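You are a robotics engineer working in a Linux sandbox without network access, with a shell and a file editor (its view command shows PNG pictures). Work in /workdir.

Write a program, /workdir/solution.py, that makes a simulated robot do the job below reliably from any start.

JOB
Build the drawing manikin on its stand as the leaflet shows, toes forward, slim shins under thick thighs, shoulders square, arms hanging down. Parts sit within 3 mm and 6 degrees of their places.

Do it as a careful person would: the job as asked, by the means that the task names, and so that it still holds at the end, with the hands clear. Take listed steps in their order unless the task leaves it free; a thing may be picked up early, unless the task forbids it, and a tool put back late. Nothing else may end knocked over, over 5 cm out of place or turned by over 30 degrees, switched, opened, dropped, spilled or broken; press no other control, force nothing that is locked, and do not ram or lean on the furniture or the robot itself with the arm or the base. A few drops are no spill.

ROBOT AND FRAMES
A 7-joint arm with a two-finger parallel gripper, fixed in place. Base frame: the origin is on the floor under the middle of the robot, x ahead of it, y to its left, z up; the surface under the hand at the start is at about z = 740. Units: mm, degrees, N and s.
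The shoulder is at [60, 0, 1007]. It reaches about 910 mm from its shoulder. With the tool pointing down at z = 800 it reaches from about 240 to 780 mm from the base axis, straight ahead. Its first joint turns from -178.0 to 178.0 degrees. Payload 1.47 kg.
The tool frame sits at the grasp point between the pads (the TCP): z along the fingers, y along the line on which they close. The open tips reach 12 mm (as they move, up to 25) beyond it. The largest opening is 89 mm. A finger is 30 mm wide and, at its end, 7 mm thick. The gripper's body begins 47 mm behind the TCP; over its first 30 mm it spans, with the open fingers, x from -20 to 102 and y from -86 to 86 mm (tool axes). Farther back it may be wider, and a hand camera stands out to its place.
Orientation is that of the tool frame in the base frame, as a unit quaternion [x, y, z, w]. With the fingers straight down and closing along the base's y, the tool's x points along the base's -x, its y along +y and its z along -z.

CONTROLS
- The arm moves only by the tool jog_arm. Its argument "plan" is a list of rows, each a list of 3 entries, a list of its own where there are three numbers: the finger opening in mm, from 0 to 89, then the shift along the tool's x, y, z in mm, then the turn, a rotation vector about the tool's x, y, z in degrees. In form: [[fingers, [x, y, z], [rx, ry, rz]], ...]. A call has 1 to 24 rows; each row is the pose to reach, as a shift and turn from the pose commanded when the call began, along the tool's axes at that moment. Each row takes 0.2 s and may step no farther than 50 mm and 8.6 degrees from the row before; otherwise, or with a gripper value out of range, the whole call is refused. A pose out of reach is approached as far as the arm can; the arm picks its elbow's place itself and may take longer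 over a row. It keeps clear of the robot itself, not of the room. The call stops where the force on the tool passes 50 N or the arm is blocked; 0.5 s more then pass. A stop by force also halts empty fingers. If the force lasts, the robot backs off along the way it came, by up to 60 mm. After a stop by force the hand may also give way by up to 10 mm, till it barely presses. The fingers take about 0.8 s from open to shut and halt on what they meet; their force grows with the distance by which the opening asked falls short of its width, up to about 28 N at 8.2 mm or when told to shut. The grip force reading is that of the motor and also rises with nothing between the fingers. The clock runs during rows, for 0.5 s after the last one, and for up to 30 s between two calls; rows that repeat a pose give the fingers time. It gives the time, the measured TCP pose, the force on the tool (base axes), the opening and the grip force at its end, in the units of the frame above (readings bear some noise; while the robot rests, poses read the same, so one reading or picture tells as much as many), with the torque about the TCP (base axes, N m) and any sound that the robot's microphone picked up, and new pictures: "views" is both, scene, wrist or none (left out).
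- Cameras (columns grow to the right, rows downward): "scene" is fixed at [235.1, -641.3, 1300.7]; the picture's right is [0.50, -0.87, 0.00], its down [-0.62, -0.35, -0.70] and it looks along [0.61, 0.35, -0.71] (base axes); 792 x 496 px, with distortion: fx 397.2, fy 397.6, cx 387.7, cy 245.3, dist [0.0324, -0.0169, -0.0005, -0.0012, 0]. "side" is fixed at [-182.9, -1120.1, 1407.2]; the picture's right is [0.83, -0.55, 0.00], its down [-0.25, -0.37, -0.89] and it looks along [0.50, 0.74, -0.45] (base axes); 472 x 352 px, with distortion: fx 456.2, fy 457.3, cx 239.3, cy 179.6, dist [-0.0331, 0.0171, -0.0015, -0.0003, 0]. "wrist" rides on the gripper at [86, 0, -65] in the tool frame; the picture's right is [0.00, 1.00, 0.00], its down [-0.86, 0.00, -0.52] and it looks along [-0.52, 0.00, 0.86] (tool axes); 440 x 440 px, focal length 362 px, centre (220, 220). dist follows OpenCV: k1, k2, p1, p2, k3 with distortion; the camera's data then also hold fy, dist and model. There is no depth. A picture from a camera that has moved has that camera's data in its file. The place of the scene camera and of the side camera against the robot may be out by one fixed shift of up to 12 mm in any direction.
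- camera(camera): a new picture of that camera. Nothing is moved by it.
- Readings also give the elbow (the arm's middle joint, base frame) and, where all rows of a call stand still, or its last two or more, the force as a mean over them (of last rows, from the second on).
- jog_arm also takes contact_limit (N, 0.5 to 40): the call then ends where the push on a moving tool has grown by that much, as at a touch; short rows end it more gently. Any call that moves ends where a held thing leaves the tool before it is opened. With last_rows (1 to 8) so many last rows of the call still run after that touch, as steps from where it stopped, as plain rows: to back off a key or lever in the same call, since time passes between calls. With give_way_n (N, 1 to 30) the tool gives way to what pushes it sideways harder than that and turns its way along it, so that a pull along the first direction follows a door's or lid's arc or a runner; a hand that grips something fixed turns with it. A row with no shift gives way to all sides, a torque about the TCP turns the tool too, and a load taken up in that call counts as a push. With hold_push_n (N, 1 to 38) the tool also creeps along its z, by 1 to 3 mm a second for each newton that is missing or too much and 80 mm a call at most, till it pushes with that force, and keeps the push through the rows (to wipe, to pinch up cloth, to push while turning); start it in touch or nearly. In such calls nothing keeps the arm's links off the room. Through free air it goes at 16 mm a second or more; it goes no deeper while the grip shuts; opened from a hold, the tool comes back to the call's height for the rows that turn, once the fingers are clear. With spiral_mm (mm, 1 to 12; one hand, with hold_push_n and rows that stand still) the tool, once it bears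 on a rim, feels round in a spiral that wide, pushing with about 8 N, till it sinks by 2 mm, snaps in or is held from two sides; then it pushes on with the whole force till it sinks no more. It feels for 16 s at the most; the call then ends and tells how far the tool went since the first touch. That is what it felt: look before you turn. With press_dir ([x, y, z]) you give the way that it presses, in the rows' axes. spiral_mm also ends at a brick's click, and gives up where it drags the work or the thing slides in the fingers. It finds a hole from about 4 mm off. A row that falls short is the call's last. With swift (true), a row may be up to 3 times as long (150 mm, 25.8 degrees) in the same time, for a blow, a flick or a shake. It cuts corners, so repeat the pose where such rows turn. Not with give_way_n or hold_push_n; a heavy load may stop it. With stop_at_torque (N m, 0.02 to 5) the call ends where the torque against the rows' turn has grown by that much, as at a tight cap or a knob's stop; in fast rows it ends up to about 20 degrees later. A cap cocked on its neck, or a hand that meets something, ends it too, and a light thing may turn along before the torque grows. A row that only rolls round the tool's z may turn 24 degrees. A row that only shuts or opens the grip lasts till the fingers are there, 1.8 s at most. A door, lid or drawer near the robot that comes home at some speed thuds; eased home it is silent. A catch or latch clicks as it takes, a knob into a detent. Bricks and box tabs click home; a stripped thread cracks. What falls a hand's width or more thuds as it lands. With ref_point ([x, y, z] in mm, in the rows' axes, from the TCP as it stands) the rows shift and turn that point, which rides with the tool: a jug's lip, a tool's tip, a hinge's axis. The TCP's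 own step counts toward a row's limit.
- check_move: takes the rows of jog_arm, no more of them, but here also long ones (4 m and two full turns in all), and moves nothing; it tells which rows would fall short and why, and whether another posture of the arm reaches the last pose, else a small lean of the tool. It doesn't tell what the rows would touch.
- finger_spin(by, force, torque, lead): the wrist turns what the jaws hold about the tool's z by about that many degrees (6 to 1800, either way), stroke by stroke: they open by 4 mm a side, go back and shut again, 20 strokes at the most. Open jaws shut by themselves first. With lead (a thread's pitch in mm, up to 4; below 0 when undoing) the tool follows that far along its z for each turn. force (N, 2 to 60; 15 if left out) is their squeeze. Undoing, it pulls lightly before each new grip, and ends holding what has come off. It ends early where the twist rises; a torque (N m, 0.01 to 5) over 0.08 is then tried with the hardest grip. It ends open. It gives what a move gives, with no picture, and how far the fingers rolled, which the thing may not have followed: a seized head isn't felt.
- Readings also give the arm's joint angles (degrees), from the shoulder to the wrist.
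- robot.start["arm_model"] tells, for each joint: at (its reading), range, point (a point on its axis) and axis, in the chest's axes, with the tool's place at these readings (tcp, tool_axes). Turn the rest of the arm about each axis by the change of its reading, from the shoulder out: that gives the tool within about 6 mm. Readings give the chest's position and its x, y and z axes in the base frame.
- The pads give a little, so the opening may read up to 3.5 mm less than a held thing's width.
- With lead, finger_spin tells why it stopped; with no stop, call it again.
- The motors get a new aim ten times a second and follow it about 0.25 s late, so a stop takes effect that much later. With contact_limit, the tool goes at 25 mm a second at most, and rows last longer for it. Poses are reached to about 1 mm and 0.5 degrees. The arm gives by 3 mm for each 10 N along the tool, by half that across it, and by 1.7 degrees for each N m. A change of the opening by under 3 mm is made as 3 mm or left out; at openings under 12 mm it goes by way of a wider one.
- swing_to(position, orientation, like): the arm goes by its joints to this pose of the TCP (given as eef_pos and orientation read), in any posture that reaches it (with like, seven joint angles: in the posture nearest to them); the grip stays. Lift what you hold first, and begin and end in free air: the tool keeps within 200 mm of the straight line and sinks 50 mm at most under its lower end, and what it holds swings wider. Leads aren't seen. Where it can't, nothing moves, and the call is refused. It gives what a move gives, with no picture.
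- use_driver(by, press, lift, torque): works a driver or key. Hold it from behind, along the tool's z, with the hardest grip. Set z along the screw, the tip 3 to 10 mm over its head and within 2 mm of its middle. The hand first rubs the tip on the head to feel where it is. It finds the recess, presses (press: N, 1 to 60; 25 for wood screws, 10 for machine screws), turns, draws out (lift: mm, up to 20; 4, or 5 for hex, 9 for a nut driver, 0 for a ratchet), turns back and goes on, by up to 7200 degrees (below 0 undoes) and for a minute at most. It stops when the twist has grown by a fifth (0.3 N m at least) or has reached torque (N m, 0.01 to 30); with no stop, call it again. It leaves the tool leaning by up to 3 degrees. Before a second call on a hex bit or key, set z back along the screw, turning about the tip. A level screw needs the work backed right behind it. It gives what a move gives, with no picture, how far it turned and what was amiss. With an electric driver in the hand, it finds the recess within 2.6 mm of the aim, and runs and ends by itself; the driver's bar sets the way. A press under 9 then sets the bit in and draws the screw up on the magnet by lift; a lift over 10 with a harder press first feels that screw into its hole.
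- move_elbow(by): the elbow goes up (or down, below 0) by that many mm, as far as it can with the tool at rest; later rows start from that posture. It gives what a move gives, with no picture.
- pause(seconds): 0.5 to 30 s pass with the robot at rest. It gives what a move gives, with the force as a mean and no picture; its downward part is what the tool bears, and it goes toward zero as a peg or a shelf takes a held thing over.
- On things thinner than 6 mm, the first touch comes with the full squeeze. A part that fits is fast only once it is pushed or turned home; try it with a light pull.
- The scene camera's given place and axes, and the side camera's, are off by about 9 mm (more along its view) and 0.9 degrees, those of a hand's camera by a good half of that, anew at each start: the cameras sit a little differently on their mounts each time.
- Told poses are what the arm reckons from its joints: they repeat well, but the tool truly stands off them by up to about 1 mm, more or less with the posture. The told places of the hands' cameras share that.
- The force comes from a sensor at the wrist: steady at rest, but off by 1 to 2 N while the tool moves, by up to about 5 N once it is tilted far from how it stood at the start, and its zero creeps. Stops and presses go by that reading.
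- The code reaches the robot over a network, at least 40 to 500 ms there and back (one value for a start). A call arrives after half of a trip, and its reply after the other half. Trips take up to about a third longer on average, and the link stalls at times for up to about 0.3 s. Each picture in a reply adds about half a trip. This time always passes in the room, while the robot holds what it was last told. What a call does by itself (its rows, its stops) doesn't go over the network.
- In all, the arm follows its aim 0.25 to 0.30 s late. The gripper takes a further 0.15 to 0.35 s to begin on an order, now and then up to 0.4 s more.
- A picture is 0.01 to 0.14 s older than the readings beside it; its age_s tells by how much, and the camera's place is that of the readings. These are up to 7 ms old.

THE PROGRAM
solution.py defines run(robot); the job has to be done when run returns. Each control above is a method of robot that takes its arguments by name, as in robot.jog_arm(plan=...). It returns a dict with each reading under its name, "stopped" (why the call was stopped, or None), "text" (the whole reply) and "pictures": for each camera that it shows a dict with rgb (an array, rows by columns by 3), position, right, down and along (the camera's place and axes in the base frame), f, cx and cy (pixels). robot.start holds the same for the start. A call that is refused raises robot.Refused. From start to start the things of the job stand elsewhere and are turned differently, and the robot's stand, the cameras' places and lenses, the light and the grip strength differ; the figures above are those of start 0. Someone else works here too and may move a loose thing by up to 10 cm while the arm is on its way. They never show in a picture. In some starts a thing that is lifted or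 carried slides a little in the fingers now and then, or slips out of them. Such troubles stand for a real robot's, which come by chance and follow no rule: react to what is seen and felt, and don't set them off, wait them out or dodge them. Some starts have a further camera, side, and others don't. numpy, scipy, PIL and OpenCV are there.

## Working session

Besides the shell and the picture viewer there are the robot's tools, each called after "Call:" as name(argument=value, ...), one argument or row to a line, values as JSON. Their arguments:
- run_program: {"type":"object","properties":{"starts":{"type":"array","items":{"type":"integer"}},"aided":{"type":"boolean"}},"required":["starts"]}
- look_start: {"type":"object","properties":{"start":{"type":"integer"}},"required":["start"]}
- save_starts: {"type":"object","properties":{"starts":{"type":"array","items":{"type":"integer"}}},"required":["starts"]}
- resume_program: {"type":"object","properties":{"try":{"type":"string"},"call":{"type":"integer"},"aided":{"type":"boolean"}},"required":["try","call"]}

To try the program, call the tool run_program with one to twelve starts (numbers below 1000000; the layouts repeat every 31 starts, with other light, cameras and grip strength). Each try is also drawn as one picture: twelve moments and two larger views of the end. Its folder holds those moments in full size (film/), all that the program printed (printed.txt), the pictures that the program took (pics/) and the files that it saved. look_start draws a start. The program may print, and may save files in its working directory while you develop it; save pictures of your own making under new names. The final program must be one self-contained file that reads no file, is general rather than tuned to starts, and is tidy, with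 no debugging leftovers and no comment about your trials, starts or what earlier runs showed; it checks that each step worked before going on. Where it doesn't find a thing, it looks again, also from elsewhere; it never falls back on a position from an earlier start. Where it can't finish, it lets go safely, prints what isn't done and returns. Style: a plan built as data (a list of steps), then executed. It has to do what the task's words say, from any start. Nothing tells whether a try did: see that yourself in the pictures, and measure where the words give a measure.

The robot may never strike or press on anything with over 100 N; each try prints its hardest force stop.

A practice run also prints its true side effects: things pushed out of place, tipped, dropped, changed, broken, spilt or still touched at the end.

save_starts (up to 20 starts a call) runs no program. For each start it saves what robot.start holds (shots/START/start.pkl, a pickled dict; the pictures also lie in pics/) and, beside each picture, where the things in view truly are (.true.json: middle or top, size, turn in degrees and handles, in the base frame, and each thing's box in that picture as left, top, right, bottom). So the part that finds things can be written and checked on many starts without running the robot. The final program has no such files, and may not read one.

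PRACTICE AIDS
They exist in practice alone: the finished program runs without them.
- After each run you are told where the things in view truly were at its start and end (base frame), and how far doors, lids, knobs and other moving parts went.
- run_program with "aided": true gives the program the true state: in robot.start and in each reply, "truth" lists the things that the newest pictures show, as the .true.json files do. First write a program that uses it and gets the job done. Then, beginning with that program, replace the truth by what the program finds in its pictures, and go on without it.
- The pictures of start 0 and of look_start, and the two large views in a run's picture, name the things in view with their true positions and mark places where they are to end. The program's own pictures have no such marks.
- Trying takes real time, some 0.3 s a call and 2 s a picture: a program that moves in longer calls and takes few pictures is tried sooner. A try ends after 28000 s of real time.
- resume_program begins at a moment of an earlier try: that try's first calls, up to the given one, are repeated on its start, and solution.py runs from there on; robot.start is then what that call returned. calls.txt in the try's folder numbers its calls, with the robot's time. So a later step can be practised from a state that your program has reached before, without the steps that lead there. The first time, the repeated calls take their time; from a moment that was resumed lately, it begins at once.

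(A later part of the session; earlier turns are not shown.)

```bash
cd /workdir/dev; cat src/6_builder.py
```

```text
# --------------------------------------------------------------------------- building

# Where to feel for a pin, around the place at which it was seen; x is the camera's bearing.
PECKS = np.vstack([np.zeros((2, 3)),
                   carry(turns(Z, (0, 180, 60, 240, 120, 300)), 1.5 * X),
                   carry(turns(Z, (0, 180, 36, 216, 144, 324, 72, 252, 108, 288)), 2.9 * X)])


class Builder:
    """The plan's actions.

    way_out leads from where the hand works into free air. A ValueError counts among the
    troubles: it comes of pictures that leave a fit nothing to work on.
    """

    def __init__(self, robot):
        self.room = Room(Reach(robot.start))
        self.hand, self.planner = Hand(robot, self.room), Planner(self.room)
        self.scout = Scout(robot, self.hand)
        self.done, self.way_out, self.lay_with = set(), 0 * Z, Z
        self.troubles = (Trouble, ValueError, robot.Refused)

    def steps_left(self):
        return [step for step in PLAN
                if step.name not in (self.scout.parts if step.part else self.done)]

    # Handling

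    def take(self, grasp, lift=CLEAR):
        """Looks at a part once more, grips and lifts it, unless it lies otherwise than thought."""
        hand, eye, thing = self.hand, self.scout.eye, grasp.thing
        hand.grip(grasp.way.opening)
        hand.travel(grasp.pick.empty)
        view, before, self.lay_with = self.scout.snap(), thing.centre(), thing.up()
        eye.fit_loose([view], thing)
        if eye.stray_wood(view, thing.centre(), 90):
            raise Trouble(f"something new lies by the {thing.shape.name}")
        note("take", thing.shape.name, grasp.cost, grasp.way.cost, vec(grasp.hold), thing.centre() - before, thing.match, thing.support)  #D
        if thing.match < 0.55 or norm(thing.centre() - before) > 6:
            raise Trouble(f"the {thing.shape.name} is not where it was")
        if angle(thing.up(), self.lay_with) < 18:
            self.close_in(grasp)
            self.way_out = Z * CLEAR
            hand.move(shift(Z * lift) @ hand.aim, step=15)
            self.way_out = Z * (CLEAR - lift)

    def close_in(self, grasp):
        """Goes straight to the part and grips it."""
        hand, way = self.hand, grasp.way
        pose = grasp.thing.pose @ grasp.hold @ way.roll
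        pose = shift(Z * max(2 - self.room.floor_space(pose[None], way.grip.width)[0], 0)) @ pose
        self.way_out = origin(hand.pose - pose)
        hand.move(shift(unit(self.way_out) * min(80, norm(self.way_out))) @ pose)
        hand.move(pose, step=6, touch=5)
        self.close_on(grasp, way.roll)

    def close_on(self, grasp, roll):
        """Closes the fingers, which centre the part between them and right it by roll."""
        hand, thing, way = self.hand, grasp.thing, grasp.way
        hand.grip(0)
        note("width", hand.width, origin(hand.pose - hand.aim))  #D
        if not -4 < hand.width - way.grip.width < 2.5:
            hand.grip(way.opening)
            raise Trouble(f"the fingers missed the {thing.shape.name}")
        held = roll @ inv(hand.pose) @ thing.pose
        hand.gripped = shift(-Y * carry(held, way.grip.point)[1]) @ held
        hand.load = Load(thing, hand.gripped)

    def leave(self):
        """Opens the fingers and draws back.

        Beside a hung arm the inner finger keeps outwards, or it would drag the figure along.
        """
        hand, thing = self.hand, self.hand.load.thing
        hand.load = None
        hand.grip(min(hand.width + room_to_leave(thing.shape), OPEN))
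        back = -15 * axis(hand.aim, 2)
        if thing.is_arm() and thing.home is not None:
            outward = axis(thing.pose, 0)
            hand.move(shift(1.2 * outward) @ hand.aim)
            back += outward * max(3.5 - back @ outward, 0)
        hover = self.planner.hover(hand.aim[None], hand.opening)[0]
        self.way_out = origin(hover - hand.aim)
        hand.move(shift(back) @ hand.aim, step=2.5)
        hand.glide(hover, step=15)
        self.way_out = 0 * Z

    def set_down(self, goal):
        """Lowers the part in the fingers to the goal, or until it touches, and lets go."""
        hand = self.hand
        pose = goal @ inv(hand.load.pose)
        self.way_out = Z * CLEAR
        hand.glide(shift(Z * min(20, origin(hand.aim - pose)[2])) @ pose, step=20, touch=6)
        hand.glide(shift(-3 * Z) @ pose, step=1.5, touch=3)
        self.leave()

    def nudge(self, thing):
        """Pushes a part that the fingers can't get round a little way, and looks for it anew."""
        hand, (start, stop) = self.hand, self.planner.nudge(thing)
        hand.grip(0)
        hand.travel(start.empty)
        self.way_out = origin(hand.pose - start.pose)
        note("nudge", thing.shape.name, vec(start.pose), vec(stop.pose))  #D
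        hand.move(start.pose, step=6, touch=5)
        hand.glide(stop.pose, step=3, touch=5)
        hand.glide(shift(self.way_out) @ hand.aim, step=8)
        self.way_out = 0 * Z
        self.scout.take_stock()

    def put_aside(self):
        """Puts the part in the fingers on a free spot, however it sits in them."""
        hand, thing = self.hand, self.hand.load.thing
        self.scout.fit_load(self.scout.snap())
        goals, costs = self.planner.parking(thing, self.lay_with)
        poses, obstacles = goals @ inv(hand.load.pose), self.room.obstacles(but=[thing])
        places = self.planner.stations(poses, hand.width, hand.width + 8, obstacles, Z * CLEAR)
        costs += costs_of(places) + angle(axis(poses, 2), -Z) ** 2 / 100
        if costs.min() == np.inf:
            raise Trouble(f"there is no place to put the {thing.shape.name} down")
        hand.travel(places[costs.argmin()].laden)
        self.set_down(goals[costs.argmin()])

    def fetch(self, step):
        """Brings the step's part before its place, if need be by way of a better spot."""
        for patience in (130, 250, np.inf, np.inf, np.inf):
            first, *later = self.steps_left()
            if first != step:
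                raise Trouble("the figure is not as it was left")
            grasp, direct = self.planner.next_grasp(self.room.stand.pose, step, later, patience)
            if grasp.way:
                self.take(grasp)
            else:
                self.nudge(grasp.thing)
            if not self.hand.load:
                continue
            self.hand.travel(grasp.place.laden)
            if direct:
                return grasp
            self.scout.fit_load(self.scout.snap())
            self.set_down(grasp.goal)
            self.room.settle(grasp.thing)
            self.scout.eye.fit_loose([self.scout.snap()], grasp.thing, WIDE)
            note("parked", grasp.thing.up(), grasp.thing.match)  #D
            if grasp.thing.match < 0.6:
                self.scout.take_stock()
        raise Trouble(f"there is no good grip on the {step.part}")

    def sight(self, grasp, step, offsets):
        """Measures the part in the fingers and the figure, from two offsets and from the start."""
        hand, room, scout, views = self.hand, self.room, self.scout, []
        pose = room.reach.forward(grasp.place.laden[None])[0]
        joints = room.reach.follow(pose @ offsets, grasp.place.laden)
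        obstacles = room.obstacles(but=[grasp.thing])
        free = joints[room.space(joints, hand.width, obstacles, hand.load) > 12]
        for posture in [*free[:2], grasp.place.laden]:
            hand.travel(posture)
            views.append(scout.fit_load(scout.snap()))
        scout.fit_figure(views, stand_too=step.on == ["stand"])
        note("sight", len(views), [(name, vec(inv(room.stand.pose @ scout.parts[name].home) @ scout.parts[name].pose), scout.parts[name].match, scout.parts[name].support) for name in step.on])  #D
        grip = grasp.way.grip
        aside, _, ahead = carry(hand.load.pose, np.array(grip.point))
        if (grasp.thing.support < -15 or norm(turn_vector(hand.load.pose @ grasp.hold)) > 25
                or abs(aside) > max(grip.asides) + 3 or ahead > finger_tip(grip.width) + 1
                or step.action == "hang" and grasp.thing.marks < -0.2):
            raise Trouble(f"the {step.part} sits badly in the fingers")
        if not all(scout.stays(scout.parts[name]) for name in step.on):
            raise Trouble("the figure is not as it was left")

    def finish(self, step, grasp):
        """Lets go of a mounted part and checks that it stays."""
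        scout, thing = self.scout, grasp.thing
        thing.home = inv(self.room.stand.pose) @ grasp.goal
        scout.parts[step.name] = thing
        self.leave()
        scout.fit_figure([scout.snap()])
        note("after", step.name, vec(inv(self.room.stand.pose @ thing.home) @ thing.pose), scout.misfit(thing), thing.match, thing.support)  #D
        if not scout.stays(thing):
            raise Trouble(f"the {step.name} did not stay in its place")

    def give_up(self):
        """Puts down what is in the fingers; if there is no other way, just where the hand is."""
        with suppress(*self.troubles):
            self.free_hand(None)
        with suppress(*self.troubles):
            if self.hand.load:
                self.hand.glide(shift(-500 * Z) @ self.hand.aim, step=5, touch=4)
                self.leave()

    # The plan's actions

    def free_hand(self, step):
        """Backs out and puts down what is still in the fingers after a trouble."""
        hand, room = self.hand, self.room
        if hand.load:
            load, hand.load = hand.load, None
            hand.grip(0)
            if hand.width > 2.5:
                hand.load = load
            else:
                room.things.remove(load.thing)
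        hand.glide(shift(self.way_out) @ hand.aim, step=5)
        self.way_out = 0 * Z
        if hand.load:
            self.put_aside()

    def take_stock(self, step):
        self.scout.take_stock()

    def set_stand(self, step):
        """Turns the stand, if need be, to where the hand can reach both shoulders."""
        stand = self.room.stand
        if len(self.scout.parts) > 1:
            return
        degrees = self.planner.stand_turn(stand)
        note("turn", degrees)  #D
        if degrees:
            grasp = self.planner.twist(stand, degrees)
            self.take(grasp, lift=3)
            self.hand.move(about(stand.pose, turn(Z * degrees)) @ self.hand.aim)
            self.set_down(shift(-3 * Z) @ level(stand.pose))
            stand.pose = shift(0, 0, origin(grasp.goal - stand.pose)[2]) @ level(stand.pose)
            self.scout.fit_figure(self.scout.figure_views(), stand_too=True)
            note("stand", vec(inv(grasp.goal) @ stand.pose), stand.match, stand.marks)  #D
            if stand.match < 0.5 or norm(turn_vector(inv(grasp.goal) @ stand.pose)) > 8:
                raise Trouble("the stand did not turn with the hand")
        if axis(stand.pose, 1) @ origin(stand.pose) < 0:
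            stand.pose = stand.pose @ turn(Z * 180)

    def set_upright(self, step):
        """Straightens the figure if it has come to lean."""
        body = [thing for thing in self.scout.figure() if not thing.is_arm()]
        top = max(body, key=self.scout.misfit)
        if self.scout.misfit(top)[0] > 4:
            self.set_right(top)
            self.scout.find_mounted(self.scout.figure_views())

    def set_right(self, thing):
        """Moves a mounted part to its place; those under it follow as it is lifted a little."""
        grasp = self.planner.mounted_grasp(thing)
        self.hand.grip(grasp.way.opening)
        self.hand.travel(grasp.pick.empty)
        self.close_in(grasp)
        if not thing.is_arm():
            for pose in (thing.pose, grasp.goal):
                self.push(pose, (0, 0, 2), 2, touch=6)
        self.push(grasp.goal, (0, 0, 0), 1, touch=4)
        self.leave()

    def stack(self, step):
        """Lowers a part over the pin, or the two pins, below it."""
        hand = self.hand
        grasp = self.fetch(step)
        home = inv(self.room.stand.pose) @ grasp.goal
        for pecks in (PECKS[:8], PECKS, PECKS):
            self.sight(grasp, step, shifts(Y, (55, -55, 35, -35)))
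            grasp = grasp._replace(goal=self.room.stand.pose @ home)
            self.way_out = Z * (step.depth + STAND_OFF)
            entry = self.over_pins(step, grasp.goal)
            if self.feel_for_pin(entry, pecks) and self.seat(step, grasp):
                return self.finish(step, grasp)
            rise = Z * (origin(grasp.place.pose - hand.aim) + self.way_out)
            hand.move(shift(rise) @ hand.aim, step=6)
            self.way_out = 0 * Z
        raise Trouble(f"the {step.name} does not go on its pin")

    def over_pins(self, step, goal):
        """The pose in which the part's holes meet the tips of the pins as they were seen."""
        owners = [self.scout.parts[name] for name in step.on]
        tips = np.array([nearest(owner.point(owner.shape.tips), origin(goal)) for owner in owners])
        across = tips[0] - tips[-1] if len(tips) > 1 else axis(goal, 0)
        twist = wrap(heading(across) - heading(axis(goal, 0)), 180)
        note("pins", tips.mean(0) - origin(goal), twist)  #D
        return shift(tips.mean(0) - origin(goal)) @ goal @ turn(Z * twist)

    def feel_for_pin(self, entry, pecks):
        """Dips the part at one spot after the other until it sinks over the pin.

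        The camera can't tell well how far off the part is; the first touch does.
        """
        hand = self.hand
        pose = entry @ inv(hand.load.pose)
        ray = origin(entry - pose @ self.scout.eye.mount())
        hand.move(shift(12 * Z) @ pose, step=15)
        for number, offset in enumerate(carry(turn(Z * heading(ray)), pecks)):
            if not hand.glide(shift(offset + 2.5 * Z) @ pose, step=3, touch=3):
                hand.glide(shift(offset - 6.5 * Z) @ pose, step=0.75, touch=3)
            height = origin(hand.pose - pose)[2]
            note("peck", pecks[number][:2], origin(hand.pose - pose) @ turn(Z * heading(ray))[:3, :3])  #D
            if height < -4.5:
                return True
            hand.move(shift(Z * max(2.5 - height, 2.5)) @ hand.aim)
            if number == 0:
                pose = shift(ray / min(ray[2], -norm(ray) / 2) * np.clip(height, -1.5, 6)) @ pose
        return False

    def seat(self, step, grasp):
        """Pushes the part down its pin; tells whether it is on it.

        A part that binds is never pulled back, for it would lift the figure. Where the pin
        has come through a short part, it hides it, and the depth alone tells.
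        """
        thing, goal, height = grasp.thing, grasp.goal, grasp.thing.shape.points[:, 2].max()
        for force in (4, 6, 9, 14):
            beside = origin(thing.pose - goal) * (1, 1, 0)
            self.push(shift(beside / 2) @ goal, (0, 0, -5), 1.2, touch=force)
            note("seat", force, vec(inv(goal) @ thing.pose))  #D
            if not -1.5 < origin(thing.pose - goal)[2] < step.depth - height:
                self.scout.fit_load(self.scout.snap())
            error = inv(goal) @ thing.pose
            note("seated", vec(error))  #D
            if norm(origin(error)[:2]) > 4 or angle(axis(error, 2), Z) > 9:
                return False
            if origin(error)[2] < 2:
                return True
            if force > 4:
                self.regrip(step, grasp)
        self.leave()
        raise Trouble(f"the {step.name} binds on its pin")

    def regrip(self, step, grasp):
        """Lets the part settle on its pin, and takes it anew."""
        hand, eye, thing = self.hand, self.scout.eye, grasp.thing
        hand.load = None
        hand.grip(hand.width + 8)
        self.way_out = origin(self.planner.hover(hand.aim[None], hand.opening)[0] - hand.aim)
        view, thing.pose = self.scout.snap(), grasp.goal
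        eye.search([view], [thing], grasp.goal, shifts(Z, np.arange(0, step.depth, 0.7)))
        eye.fit([view], [Guess([thing], thing.pose, (0.7, 0.7, 2, 0.1, 0.1, 10))], WIDE)
        note("regrip", vec(inv(grasp.goal) @ thing.pose), thing.match)  #D
        if thing.match < 0.4:
            raise Trouble(f"the {step.name} did not stay on its pin")
        hand.move(thing.pose @ grasp.hold, step=3, touch=4)
        self.close_on(grasp, np.eye(4))

    def hang(self, step):
        """Brings an arm's pin into the shoulder's hole.

        The figure yields to the pin without a force to feel, so the camera has to tell
        whether the pin is in. It sees least well how far off the hole is, and takes it for
        a little too near; a pin that misses turns the chest, which tells on which side.
        """
        grasp = self.fetch(step)
        goal, inward = grasp.goal, np.cross(Z, -grasp.hold[0, :3])
        offsets = shift(15, 0, -10) @ turns(inward, (32, 24, 16, 8, 0))
        aside, mouths = 0.5 * grasp.hold[1, 2], []
        for _ in range(5):
            self.sight(grasp, step, offsets)
            holes = self.scout.parts["chest"].point(SHOULDER * [(1, 1, 1), (-1, 1, 1)])
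            mouths.append(carry(inv(goal), nearest(holes, origin(goal))) - ARM_PIN)
            aside -= np.clip(2.2 * (mouths[-1] - mouths[-2:][0])[1], -1.4, 1.4)
            entry, home = goal @ shift(mouths[-1] + Y * aside), goal @ shift(mouths[-1] * Z)
            note("mouth", aside, origin(inv(goal) @ entry))  #D
            self.way_out = axis(goal, 0) * (step.depth + STAND_OFF)
            self.push(entry, (5, 0, 0), 8)
            note("before", origin(inv(entry) @ grasp.thing.pose))  #D
            self.ease(entry, -6)
            if self.pin_gap(grasp) < step.depth - 3 and self.work_in(step, grasp, home):
                return self.finish(step, grasp)
            self.push(entry, (5, 0, 0), 1)
            self.push(entry, (STAND_OFF, 0, 0), 10)
            self.way_out = 0 * Z
        raise Trouble(f"the {step.name} does not find its hole")

    def push(self, frame, offset, step, touch=None):
        """Moves the part in the fingers to the offset from the frame; tells if it was stopped."""
        return self.hand.glide(frame @ shift(offset) @ inv(self.hand.load.pose), step, touch)

    def ease(self, frame, along, asides=(0,)):
        """Leans the arm's pin on the figure and moves it up and down a little.

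        Whenever the pin comes in line with the hole, the figure's weight slides it farther on.
        """
        self.push(frame, (along, 0, 0), 1.2)
        for aside, rise in product(asides, (1.6, -1.2, 1, 0)):
            self.push(frame, (along, aside, rise), 0.35, touch=3)

    def pin_gap(self, grasp):
        """How much of the pin of the arm in the fingers shows outside the chest."""
        scout, arm = self.scout, grasp.thing
        view, upper = scout.snap(), [scout.parts["chest"], scout.parts["head"]]
        view.blocked |= grown(view.silhouette(arm), 4)
        figure = arm.pose @ inv(grasp.goal) @ self.room.stand.pose
        for thing in scout.figure()[3:]:
            thing.pose = figure @ thing.home
        scout.eye.search([view], upper, arm.pose, shifts(X, np.arange(1, -21, -0.4)))
        gap = -origin(inv(arm.pose) @ (upper[0].pose - figure @ upper[0].home))[0]
        note("gap", gap)  #D
        return gap

    def work_in(self, step, grasp, home):
        """Pushes the pin home, which also brings the figure upright; tells if it was caught.

        A pin that binds is swayed in by small stages, for the figure pushes back most when
        it leans only a little.
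        """
        stages, asides, along = (4, -3), [0], -0.3
        for allowed in (1.3, 1.3, 2.3, 2.3):
            for stage in stages:
                self.ease(home, stage, asides)
            self.push(home, (along, 0, 0), 1)
            gap = self.pin_gap(grasp)
            if not allowed < gap < step.depth - 3:
                return gap <= allowed
            stages, along = np.arange(gap - 4, -7, -2.2), max(along - gap, -2.5)
            asides = np.multiply((1, -1, 0), min(gap / 2, 3))
        raise Trouble(f"the {step.name} does not go home")

    def inspect(self, step):
        """Looks at the figure from all round, and sets right what is out of place."""
        scout = self.scout
        for _ in range(5):
            scout.find_mounted(scout.figure_views())
            if self.steps_left() != [step]:
                raise Trouble("a part has come off")
            for name, thing in scout.parts.items():  #D
                note("final", name, vec(inv(self.room.stand.pose @ thing.home) @ thing.pose), scout.misfit(thing), thing.match)  #D
            amiss = [name for name, thing in scout.parts.items() if not scout.in_place(thing)]
            if not amiss:
                return
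            self.set_right(scout.parts["head" if "head" in amiss else amiss[0]])
        raise Trouble("not in place: " + ", ".join(amiss))


def run(robot):
    """Does the plan's steps in order; after a trouble it starts over with what is left."""
    builder, failures = Builder(robot), Counter()
    begin(builder)  #D
    while steps := builder.steps_left():
        step = steps[0]
        note("STEP", step.name)  #D
        try:
            getattr(builder, step.action)(step)
            builder.done.add(step.name)
        except builder.troubles as trouble:
            print(f"{step.name}: {trouble}")
            note("TROUBLE", trouble, *([] if isinstance(trouble, Trouble) else [traceback.format_exc()]))  #D
            builder.done.clear()
            failures[step.name] += 1
            if failures[step.name] == TRIES:
                builder.give_up()
                print("Not done:", ", ".join(left.name for left in steps if left.part) or step.name)
                return
    print("The manikin is built.")
```

```bash
cd /workdir/dev; cat src/1_shapes.py
```

```text
"""Builds the drawing manikin on its stand.

Every part is found by fitting its outline to pictures of the wrist camera, on the
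board and again in the fingers. PLAN lists the leaflet's steps; run() executes them.
Units are mm, degrees and N; a pose is a 4 x 4 matrix.
"""
from collections import Counter, namedtuple
from contextlib import suppress
from functools import cache
from itertools import permutations, product

import cv2
import numpy as np
from numpy.linalg import inv, norm
from scipy.ndimage import gaussian_filter1d
from scipy.sparse.csgraph import dijkstra
from scipy.spatial import ConvexHull, KDTree
from scipy.spatial.distance import cdist
from scipy.spatial.transform import Rotation

# ------------------------------------------------------------------------------- plan

# A place is x, y, z and a turn in the figure's frame: x along the stand's pins, toes
# towards -y, z up from the board. "on" names the pins' owners, "depth" is the pins' length.
Step = namedtuple("Step", "name action part place on depth", defaults=(None, None, (), 0))

PLAN = [
    Step("free hand", "free_hand"),
    Step("overview", "take_stock"),
    Step("stand", "set_stand"),
    Step("upright", "set_upright"),
    Step("left foot", "stack", "foot", (20, 0, 20, 0), ["stand"], 30),
    Step("right foot", "stack", "foot", (-20, 0, 20, 0), ["stand"], 30),
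    Step("left shin", "stack", "shin", (20, 0, 36, 0), ["stand"], 14),
    Step("right shin", "stack", "shin", (-20, 0, 36, 0), ["stand"], 14),
    Step("left thigh", "stack", "thigh", (20, 0, 106, 0), ["left shin"], 14),
    Step("right thigh", "stack", "thigh", (-20, 0, 106, 0), ["right shin"], 14),
    Step("hips", "stack", "hips", (0, 0, 184, 0), ["left thigh", "right thigh"], 14),
    Step("waist ball", "stack", "waist ball", (0, 0, 218, 0), ["hips"], 34),
    Step("chest", "stack", "chest", (0, 0, 238, 0), ["hips"], 14),
    Step("head", "stack", "head", (0, 0, 300, 0), ["chest"], 14),
    Step("left arm", "hang", "arm", (40.7, 0, 158.3, 0), ["chest"], 17),
    Step("right arm", "hang", "arm", (-40.7, 0, 158.3, 180), ["chest"], 17),
    Step("last look", "inspect"),
]
TRIES = 8   # how often a step may fail before the job is given up

TABLE_Z = 740.0
BOARD_SIZE = np.array([880.0, 320.0])
BOARD_THICKNESS = 9.0
STAND_TOP = 20.0
WALL = 630.0    # a wall stands at least this far left of the board's middle
MAST = np.array([-105.0, 175.0, TABLE_Z])   # the foot of the post on the robot's pedestal
CLEAR = 100.0   # no loose part is taller; the hand travels above this height


class Trouble(Exception):
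    """A step did not work out; it may be tried again."""


# --------------------------------------------------------------------------- geometry

X, Y, Z = np.eye(3)
RANDOM = np.random.default_rng(0)


def unit(v):
    return v / norm(v, axis=-1, keepdims=True)


def shift(*offset):
    offset = np.asarray(offset[0] if len(offset) == 1 else offset, float)
    pose = np.tile(np.eye(4), offset.shape[:-1] + (1, 1))
    pose[..., :3, 3] = offset
    return pose


def turn(vector):
    vector = np.asarray(vector, float)
    pose = np.tile(np.eye(4), vector.shape[:-1] + (1, 1))
    pose[..., :3, :3] = Rotation.from_rotvec(vector, degrees=True).as_matrix()
    return pose


def motion(change):
    return shift(change[:3]) @ turn(change[3:])


def turn_vector(pose):
    return Rotation.from_matrix(pose[..., :3, :3]).as_rotvec(degrees=True)


def turn_between(a, b):
    """The shortest turn that takes direction a to direction b."""
    axis = np.cross(a, b)
    if norm(axis) < 1e-9:
        return turn(X * (0 if a @ b > 0 else 180))
    return turn(unit(axis) * np.degrees(np.arctan2(norm(axis), a @ b)))


def angle(a, b):
    return np.degrees(np.arccos(np.clip((unit(a) * unit(b)).sum(-1), -1, 1)))


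def heading(v):
    return np.degrees(np.arctan2(v[..., 1], v[..., 0]))


def wrap(degrees, period=360):
    return (degrees + period / 2) % period - period / 2


def origin(pose):
    return pose[..., :3, 3]


def axis(pose, index):
    return pose[..., :3, index]


def carry(pose, points):
    if np.ndim(points) == 1:
        return pose[..., :3, :3] @ points + origin(pose)
    return points @ np.swapaxes(pose[..., :3, :3], -1, -2) + pose[..., None, :3, 3]


def about(frame, change):
    """A change given in the axes of a frame, as a change in the base frame."""
    return frame @ change @ inv(frame)


def level(pose):
    """The pose turned upright about its origin."""
    return about(shift(origin(pose)), turn_between(axis(pose, 2), Z)) @ pose


def placed(step):
    """The pose that the step's part is to have in the figure's frame."""
    return shift(step.place[:3]) @ turn(Z * step.place[3])


def shifts(direction, distances):
    return shift(np.outer(distances, direction))


def turns(direction, degrees):
    return turn(np.outer(degrees, direction))


def plane(frame, half_size, spacing):
    """A grid of points in the frame's x-y plane."""
    x, y = (np.arange(-half, half + 1, spacing) for half in half_size)
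    return carry(frame, np.stack(np.meshgrid(x, y, 0, indexing="ij"), -1)[:, :, 0])


def nearest(points, point):
    return points[norm(points - point, axis=1).argmin()]


def thinned(points, spacing):
    return points[np.unique(np.round(points / spacing), axis=0, return_index=True)[1]]


# ------------------------------------------------------------------------------ parts

WOOD, WALNUT, STEEL, HOLE = range(4)
CIRCLE = np.array([(np.cos(a), np.sin(a), 0) for a in np.arange(32) * np.pi / 16])

# A grip: the point to hold, the closing directions (degrees from the part's x), the
# width there, how far the finger tips should pass the point, a cost, how far the fingers
# may be pitched about their closing line, and how far aside from the point they may be.
Grip = namedtuple("Grip", "point directions width bite cost pitches asides",
                  defaults=(0, range(-105, 106, 15), (0, 9, -9)))
ALL_ROUND = tuple(range(0, 360, 15))


def lathe(profile, depth=1.0, material=WOOD, place=np.eye(4)):
    """Convex slices of a turned body; the profile lists heights and radii."""
    rings = [carry(place, CIRCLE * (r, r * depth, 0) + z * Z) for z, r in profile]
    return [(np.vstack(pair), material) for pair in zip(rings, rings[1:])]


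def pin(root, tip, place=np.eye(4)):
    return lathe([(root, 2.95), (tip - 1.8, 2.95), (tip, 1.85)], 1, STEEL, place)


def skin(points):
    """Points spread over the surface of a convex piece."""
    triangles = points[ConvexHull(points).simplices]
    areas = norm(np.cross(*(triangles[:, 1:] - triangles[:, :1]).transpose(1, 0, 2)), axis=1)
    chosen = RANDOM.choice(triangles, int(areas.sum() / 12), p=areas / areas.sum())
    return (chosen * RANDOM.dirichlet((1, 1, 1), len(chosen))[..., None]).sum(1)


def hole(centre, outward):
    return [(carry(shift(centre) @ turn_between(Z, outward), CIRCLE * 3.05), outward)]


class Shape:
    """A part as convex pieces in its own frame, z up from its foot.

    rests: roughly the directions that can point up while it lies or stands on a flat top.
    symmetry: the turns about its z that leave it the same.
    tipped: more directions that may point up as it is let go, so that it tips into a rest.
    """

    def __init__(self, name, pieces, grips, rests, symmetry=ALL_ROUND, holes=(), tipped=()):
        self.name, self.pieces, self.grips, self.holes = name, pieces, grips, holes
        self.symmetry, self.round, self.tipped = symmetry, symmetry == ALL_ROUND, np.array(tipped)
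        self.points = np.vstack([points for points, _ in pieces])
        solids = [points for points, material in pieces if material in (WOOD, WALNUT)]
        volumes = [ConvexHull(points).volume for points in solids]
        self.volume = sum(volumes)
        self.centre = np.average([p.mean(0) for p in solids], axis=0, weights=volumes)
        self.cloud = thinned(np.vstack([self.points] + [skin(points) for points, _ in pieces]), 4)
        self.box = np.array([[self.points.min(0), self.points.max(0)]])
        spread = RANDOM.uniform(*self.box[0], (1500, 3))
        faces = [ConvexHull(points).equations for points in solids]
        inside = np.any([(spread @ f[:, :3].T + f[:, 3]).max(1) < 0 for f in faces], axis=0)
        self.core = spread[inside][:120]
        steel = [points for points, material in pieces if material == STEEL]
        self.tips = np.array([points[len(CIRCLE):].mean(0) for points in steel[1::2]])
        faces = -ConvexHull(self.points).equations[:, :3]
        self.rests = [faces[np.argmax(faces @ rest)] for rest in rests]

    def resting(self, up, yaw, x, y, floor):
        """The pose in which the part rests with its centre over x, y."""
        pose = turn(Z * yaw) @ turn_between(up, Z)
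        centre = pose[:3, :3] @ self.centre
        return shift(x - centre[0], y - centre[1], floor - (self.points @ up).min()) @ pose


FOOT = np.array([(6.5, 11.4, 0), (9.3, 4.7, 0), (10.1, -23.5, 0), (5.4, -35.2, 0),
                 (6.6, 11.9, 11.6), (9.1, 7.2, 13.8), (9.4, -10.2, 12.6), (10.5, -23.7, 8.3),
                 (4.9, -35, 4.2), (6.3, 8.1, 16), (6.8, 5.8, 16), (7.7, -7.5, 16)])
SHOULDER = np.array([31.4, 0, 47.0])    # the hole in the chest
ARM_PIN = np.array([-27.0, 0, 126.55])  # the tip of an arm's pin
ELBOW = np.array([0, 0, 73.0])          # where the fingers fit between arm and waist

SHAPES = {shape.name: shape for shape in [
    Shape("stand",
          lathe([(0, 52.6), (3.4, 57.7), (12.2, 58.1), (20, 52.2)], material=WALNUT)
          + pin(20, 50, shift(20, 0, 0)) + pin(20, 50, shift(-20, 0, 0)),
          [Grip((0, 0, 38), (0, 180), 46, 13)], [Z], symmetry=(0, 180)),
    Shape("foot", [(np.vstack([FOOT, FOOT * (-1, 1, 1)]), WOOD)],
          [Grip((0, 9, 6), (0, 180), 19.7, 3, pitches=range(-30, 31, 15), asides=[0]),
           Grip((0, 0, 6), (0, 180), 20.4, 3, cost=35, asides=[0]),
           Grip((0, -10, 7), (0, 180), 21, 4, cost=60, pitches=range(-180, 180, 15)),
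           Grip((0, -11.5, 3), (90, 270), 47, 4, cost=70)],
          [Z, X, -X, -Y, (0, 0.4, -1)], symmetry=(0,),
          holes=hole((0, 0, 16), Z) + hole((0, 0, 0), -Z),
          tipped=[(0.6, 0, 0.8), (-0.6, 0, 0.8), (0, 0.8, 0.6), (0, -0.6, 0.8)]),
    Shape("shin",
          lathe([(0, 6.85), (3.4, 7.95), (44.6, 10.95), (49.3, 10.45), (57.3, 7.85), (62.8, 9.7),
                 (66.9, 9.1), (70, 6.9)]) + pin(70, 84),
          [Grip((0, 0, 46), ALL_ROUND, 22, 10)], [Z, (1, 0, 0.07)]),
    Shape("thigh",
          lathe([(0, 8.85), (3.55, 10), (49.9, 14.2), (54.1, 13.65), (61.9, 10.1), (68.7, 12.4),
                 (74.2, 11.6), (78, 8.9)]) + pin(78, 92),
          [Grip((0, 0, 51), ALL_ROUND, 28.5, 10)], [Z, (1, 0, 0.09)]),
    Shape("hips",
          lathe([(0, 30.6), (2.3, 33.8), (4, 35.1), (19.4, 32.7), (34, 23.4)], 0.586) + pin(34, 68),
          [Grip((0, 0, 9), (90, 270), 40, 6), Grip((0, 0, 19), (90, 270), 39, 5, cost=30),
           Grip((0, 0, 8), (0, 180), 69, 5, cost=40)],
          [Z, (0, 1, -0.1)], symmetry=(0, 180)),
    Shape("waist ball", lathe([(0, 10.7), (4.9, 15.35), (14.6, 15.5), (20, 11.2)]),
          [Grip((0, 0, 10), ALL_ROUND, 31, 7)], [Z, X],
          holes=hole((0, 0, 20), Z) + hole((0, 0, 0), -Z)),
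    Shape("chest",
          lathe([(0, 19.6), (2.4, 22.5), (10, 25.3), (35.6, 31.6), (40.7, 31.8), (53.7, 31.45),
                 (62, 20.4)], 0.648) + pin(62, 76),
          [Grip((0, 0, 44), (90, 270), 40.5, 16), Grip((0, 0, 44), (0, 180), 63, 12, cost=40)],
          [Z, (0, 1, 0.16)], symmetry=(0, 180),
          holes=hole(SHOULDER, X) + hole(SHOULDER * (-1, 1, 1), -X)),
    Shape("head",
          lathe([(0, 8), (9.8, 7.6), (15.9, 11.9), (31.6, 15.85), (36.7, 15.9), (44.9, 13.85),
                 (47.6, 12.1), (53, 5.3)]),
          [Grip((0, 0, 34), ALL_ROUND, 32, 10)], [Z, (1, 0, 0.25)]),
    Shape("arm",
          lathe([(0, 2.2), (6, 6.75), (15.4, 7.25), (24, 5.2), (55.1, 8.35), (59.3, 8.15),
                 (67.8, 6.2), (72.9, 7.5), (78.2, 6.6), (107.5, 9.45), (117.8, 7.65),
                 (125.1, 10.2), (128, 10.2), (132.9, 8.65), (136.5, 3.1)])
          + pin(9.5, -ARM_PIN[0], shift(0, 0, ARM_PIN[2]) @ turn(-90 * Y)),
          [Grip(ELBOW, (15, 165), 16.5, 5, 0, range(60, 121, 15), [0]),
           Grip(ELBOW, (0, 180), 16.5, 5, 20, range(60, 121, 15), [0]),
           Grip(ELBOW, [90], 16.5, 6, 50, range(30, 91, 15), [0]),
           Grip(ELBOW, [270], 16.5, 6, 50, range(-90, -29, 15), [0]),
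           Grip((0, 0, 12), range(165, 376, 15), 14.3, 5, 70, range(60, 121, 15))]
          + [Grip((0, 0, z), range(150, 391, 15), width, 5, 50, range(45, 136, 15))
             for z, width in ((45, 16.5), (73, 16.5), (100, 18.7))],
          [(0, 1, 0.03), (0, -1, 0.03)], symmetry=(0,),
          tipped=[(-0.5, 0.866, 0.03), (-0.5, -0.866, 0.03), (0, 0.3, -0.954), (0, -0.3, -0.954)]),
]}


class Thing:
    """A part and its pose; home is its pose in the figure's frame once it is mounted."""

    def __init__(self, shape, pose):
        self.shape, self.pose, self.home = shape, pose, None
        self.match = self.marks = self.support = self.missed = 0

    def point(self, local):
        return carry(self.pose, local)

    def centre(self):
        return self.point(self.shape.centre)

    def is_arm(self):
        return self.shape.name == "arm"

    def up(self):
        """The direction in the part's own frame that points up."""
        return self.pose[2, :3]
```

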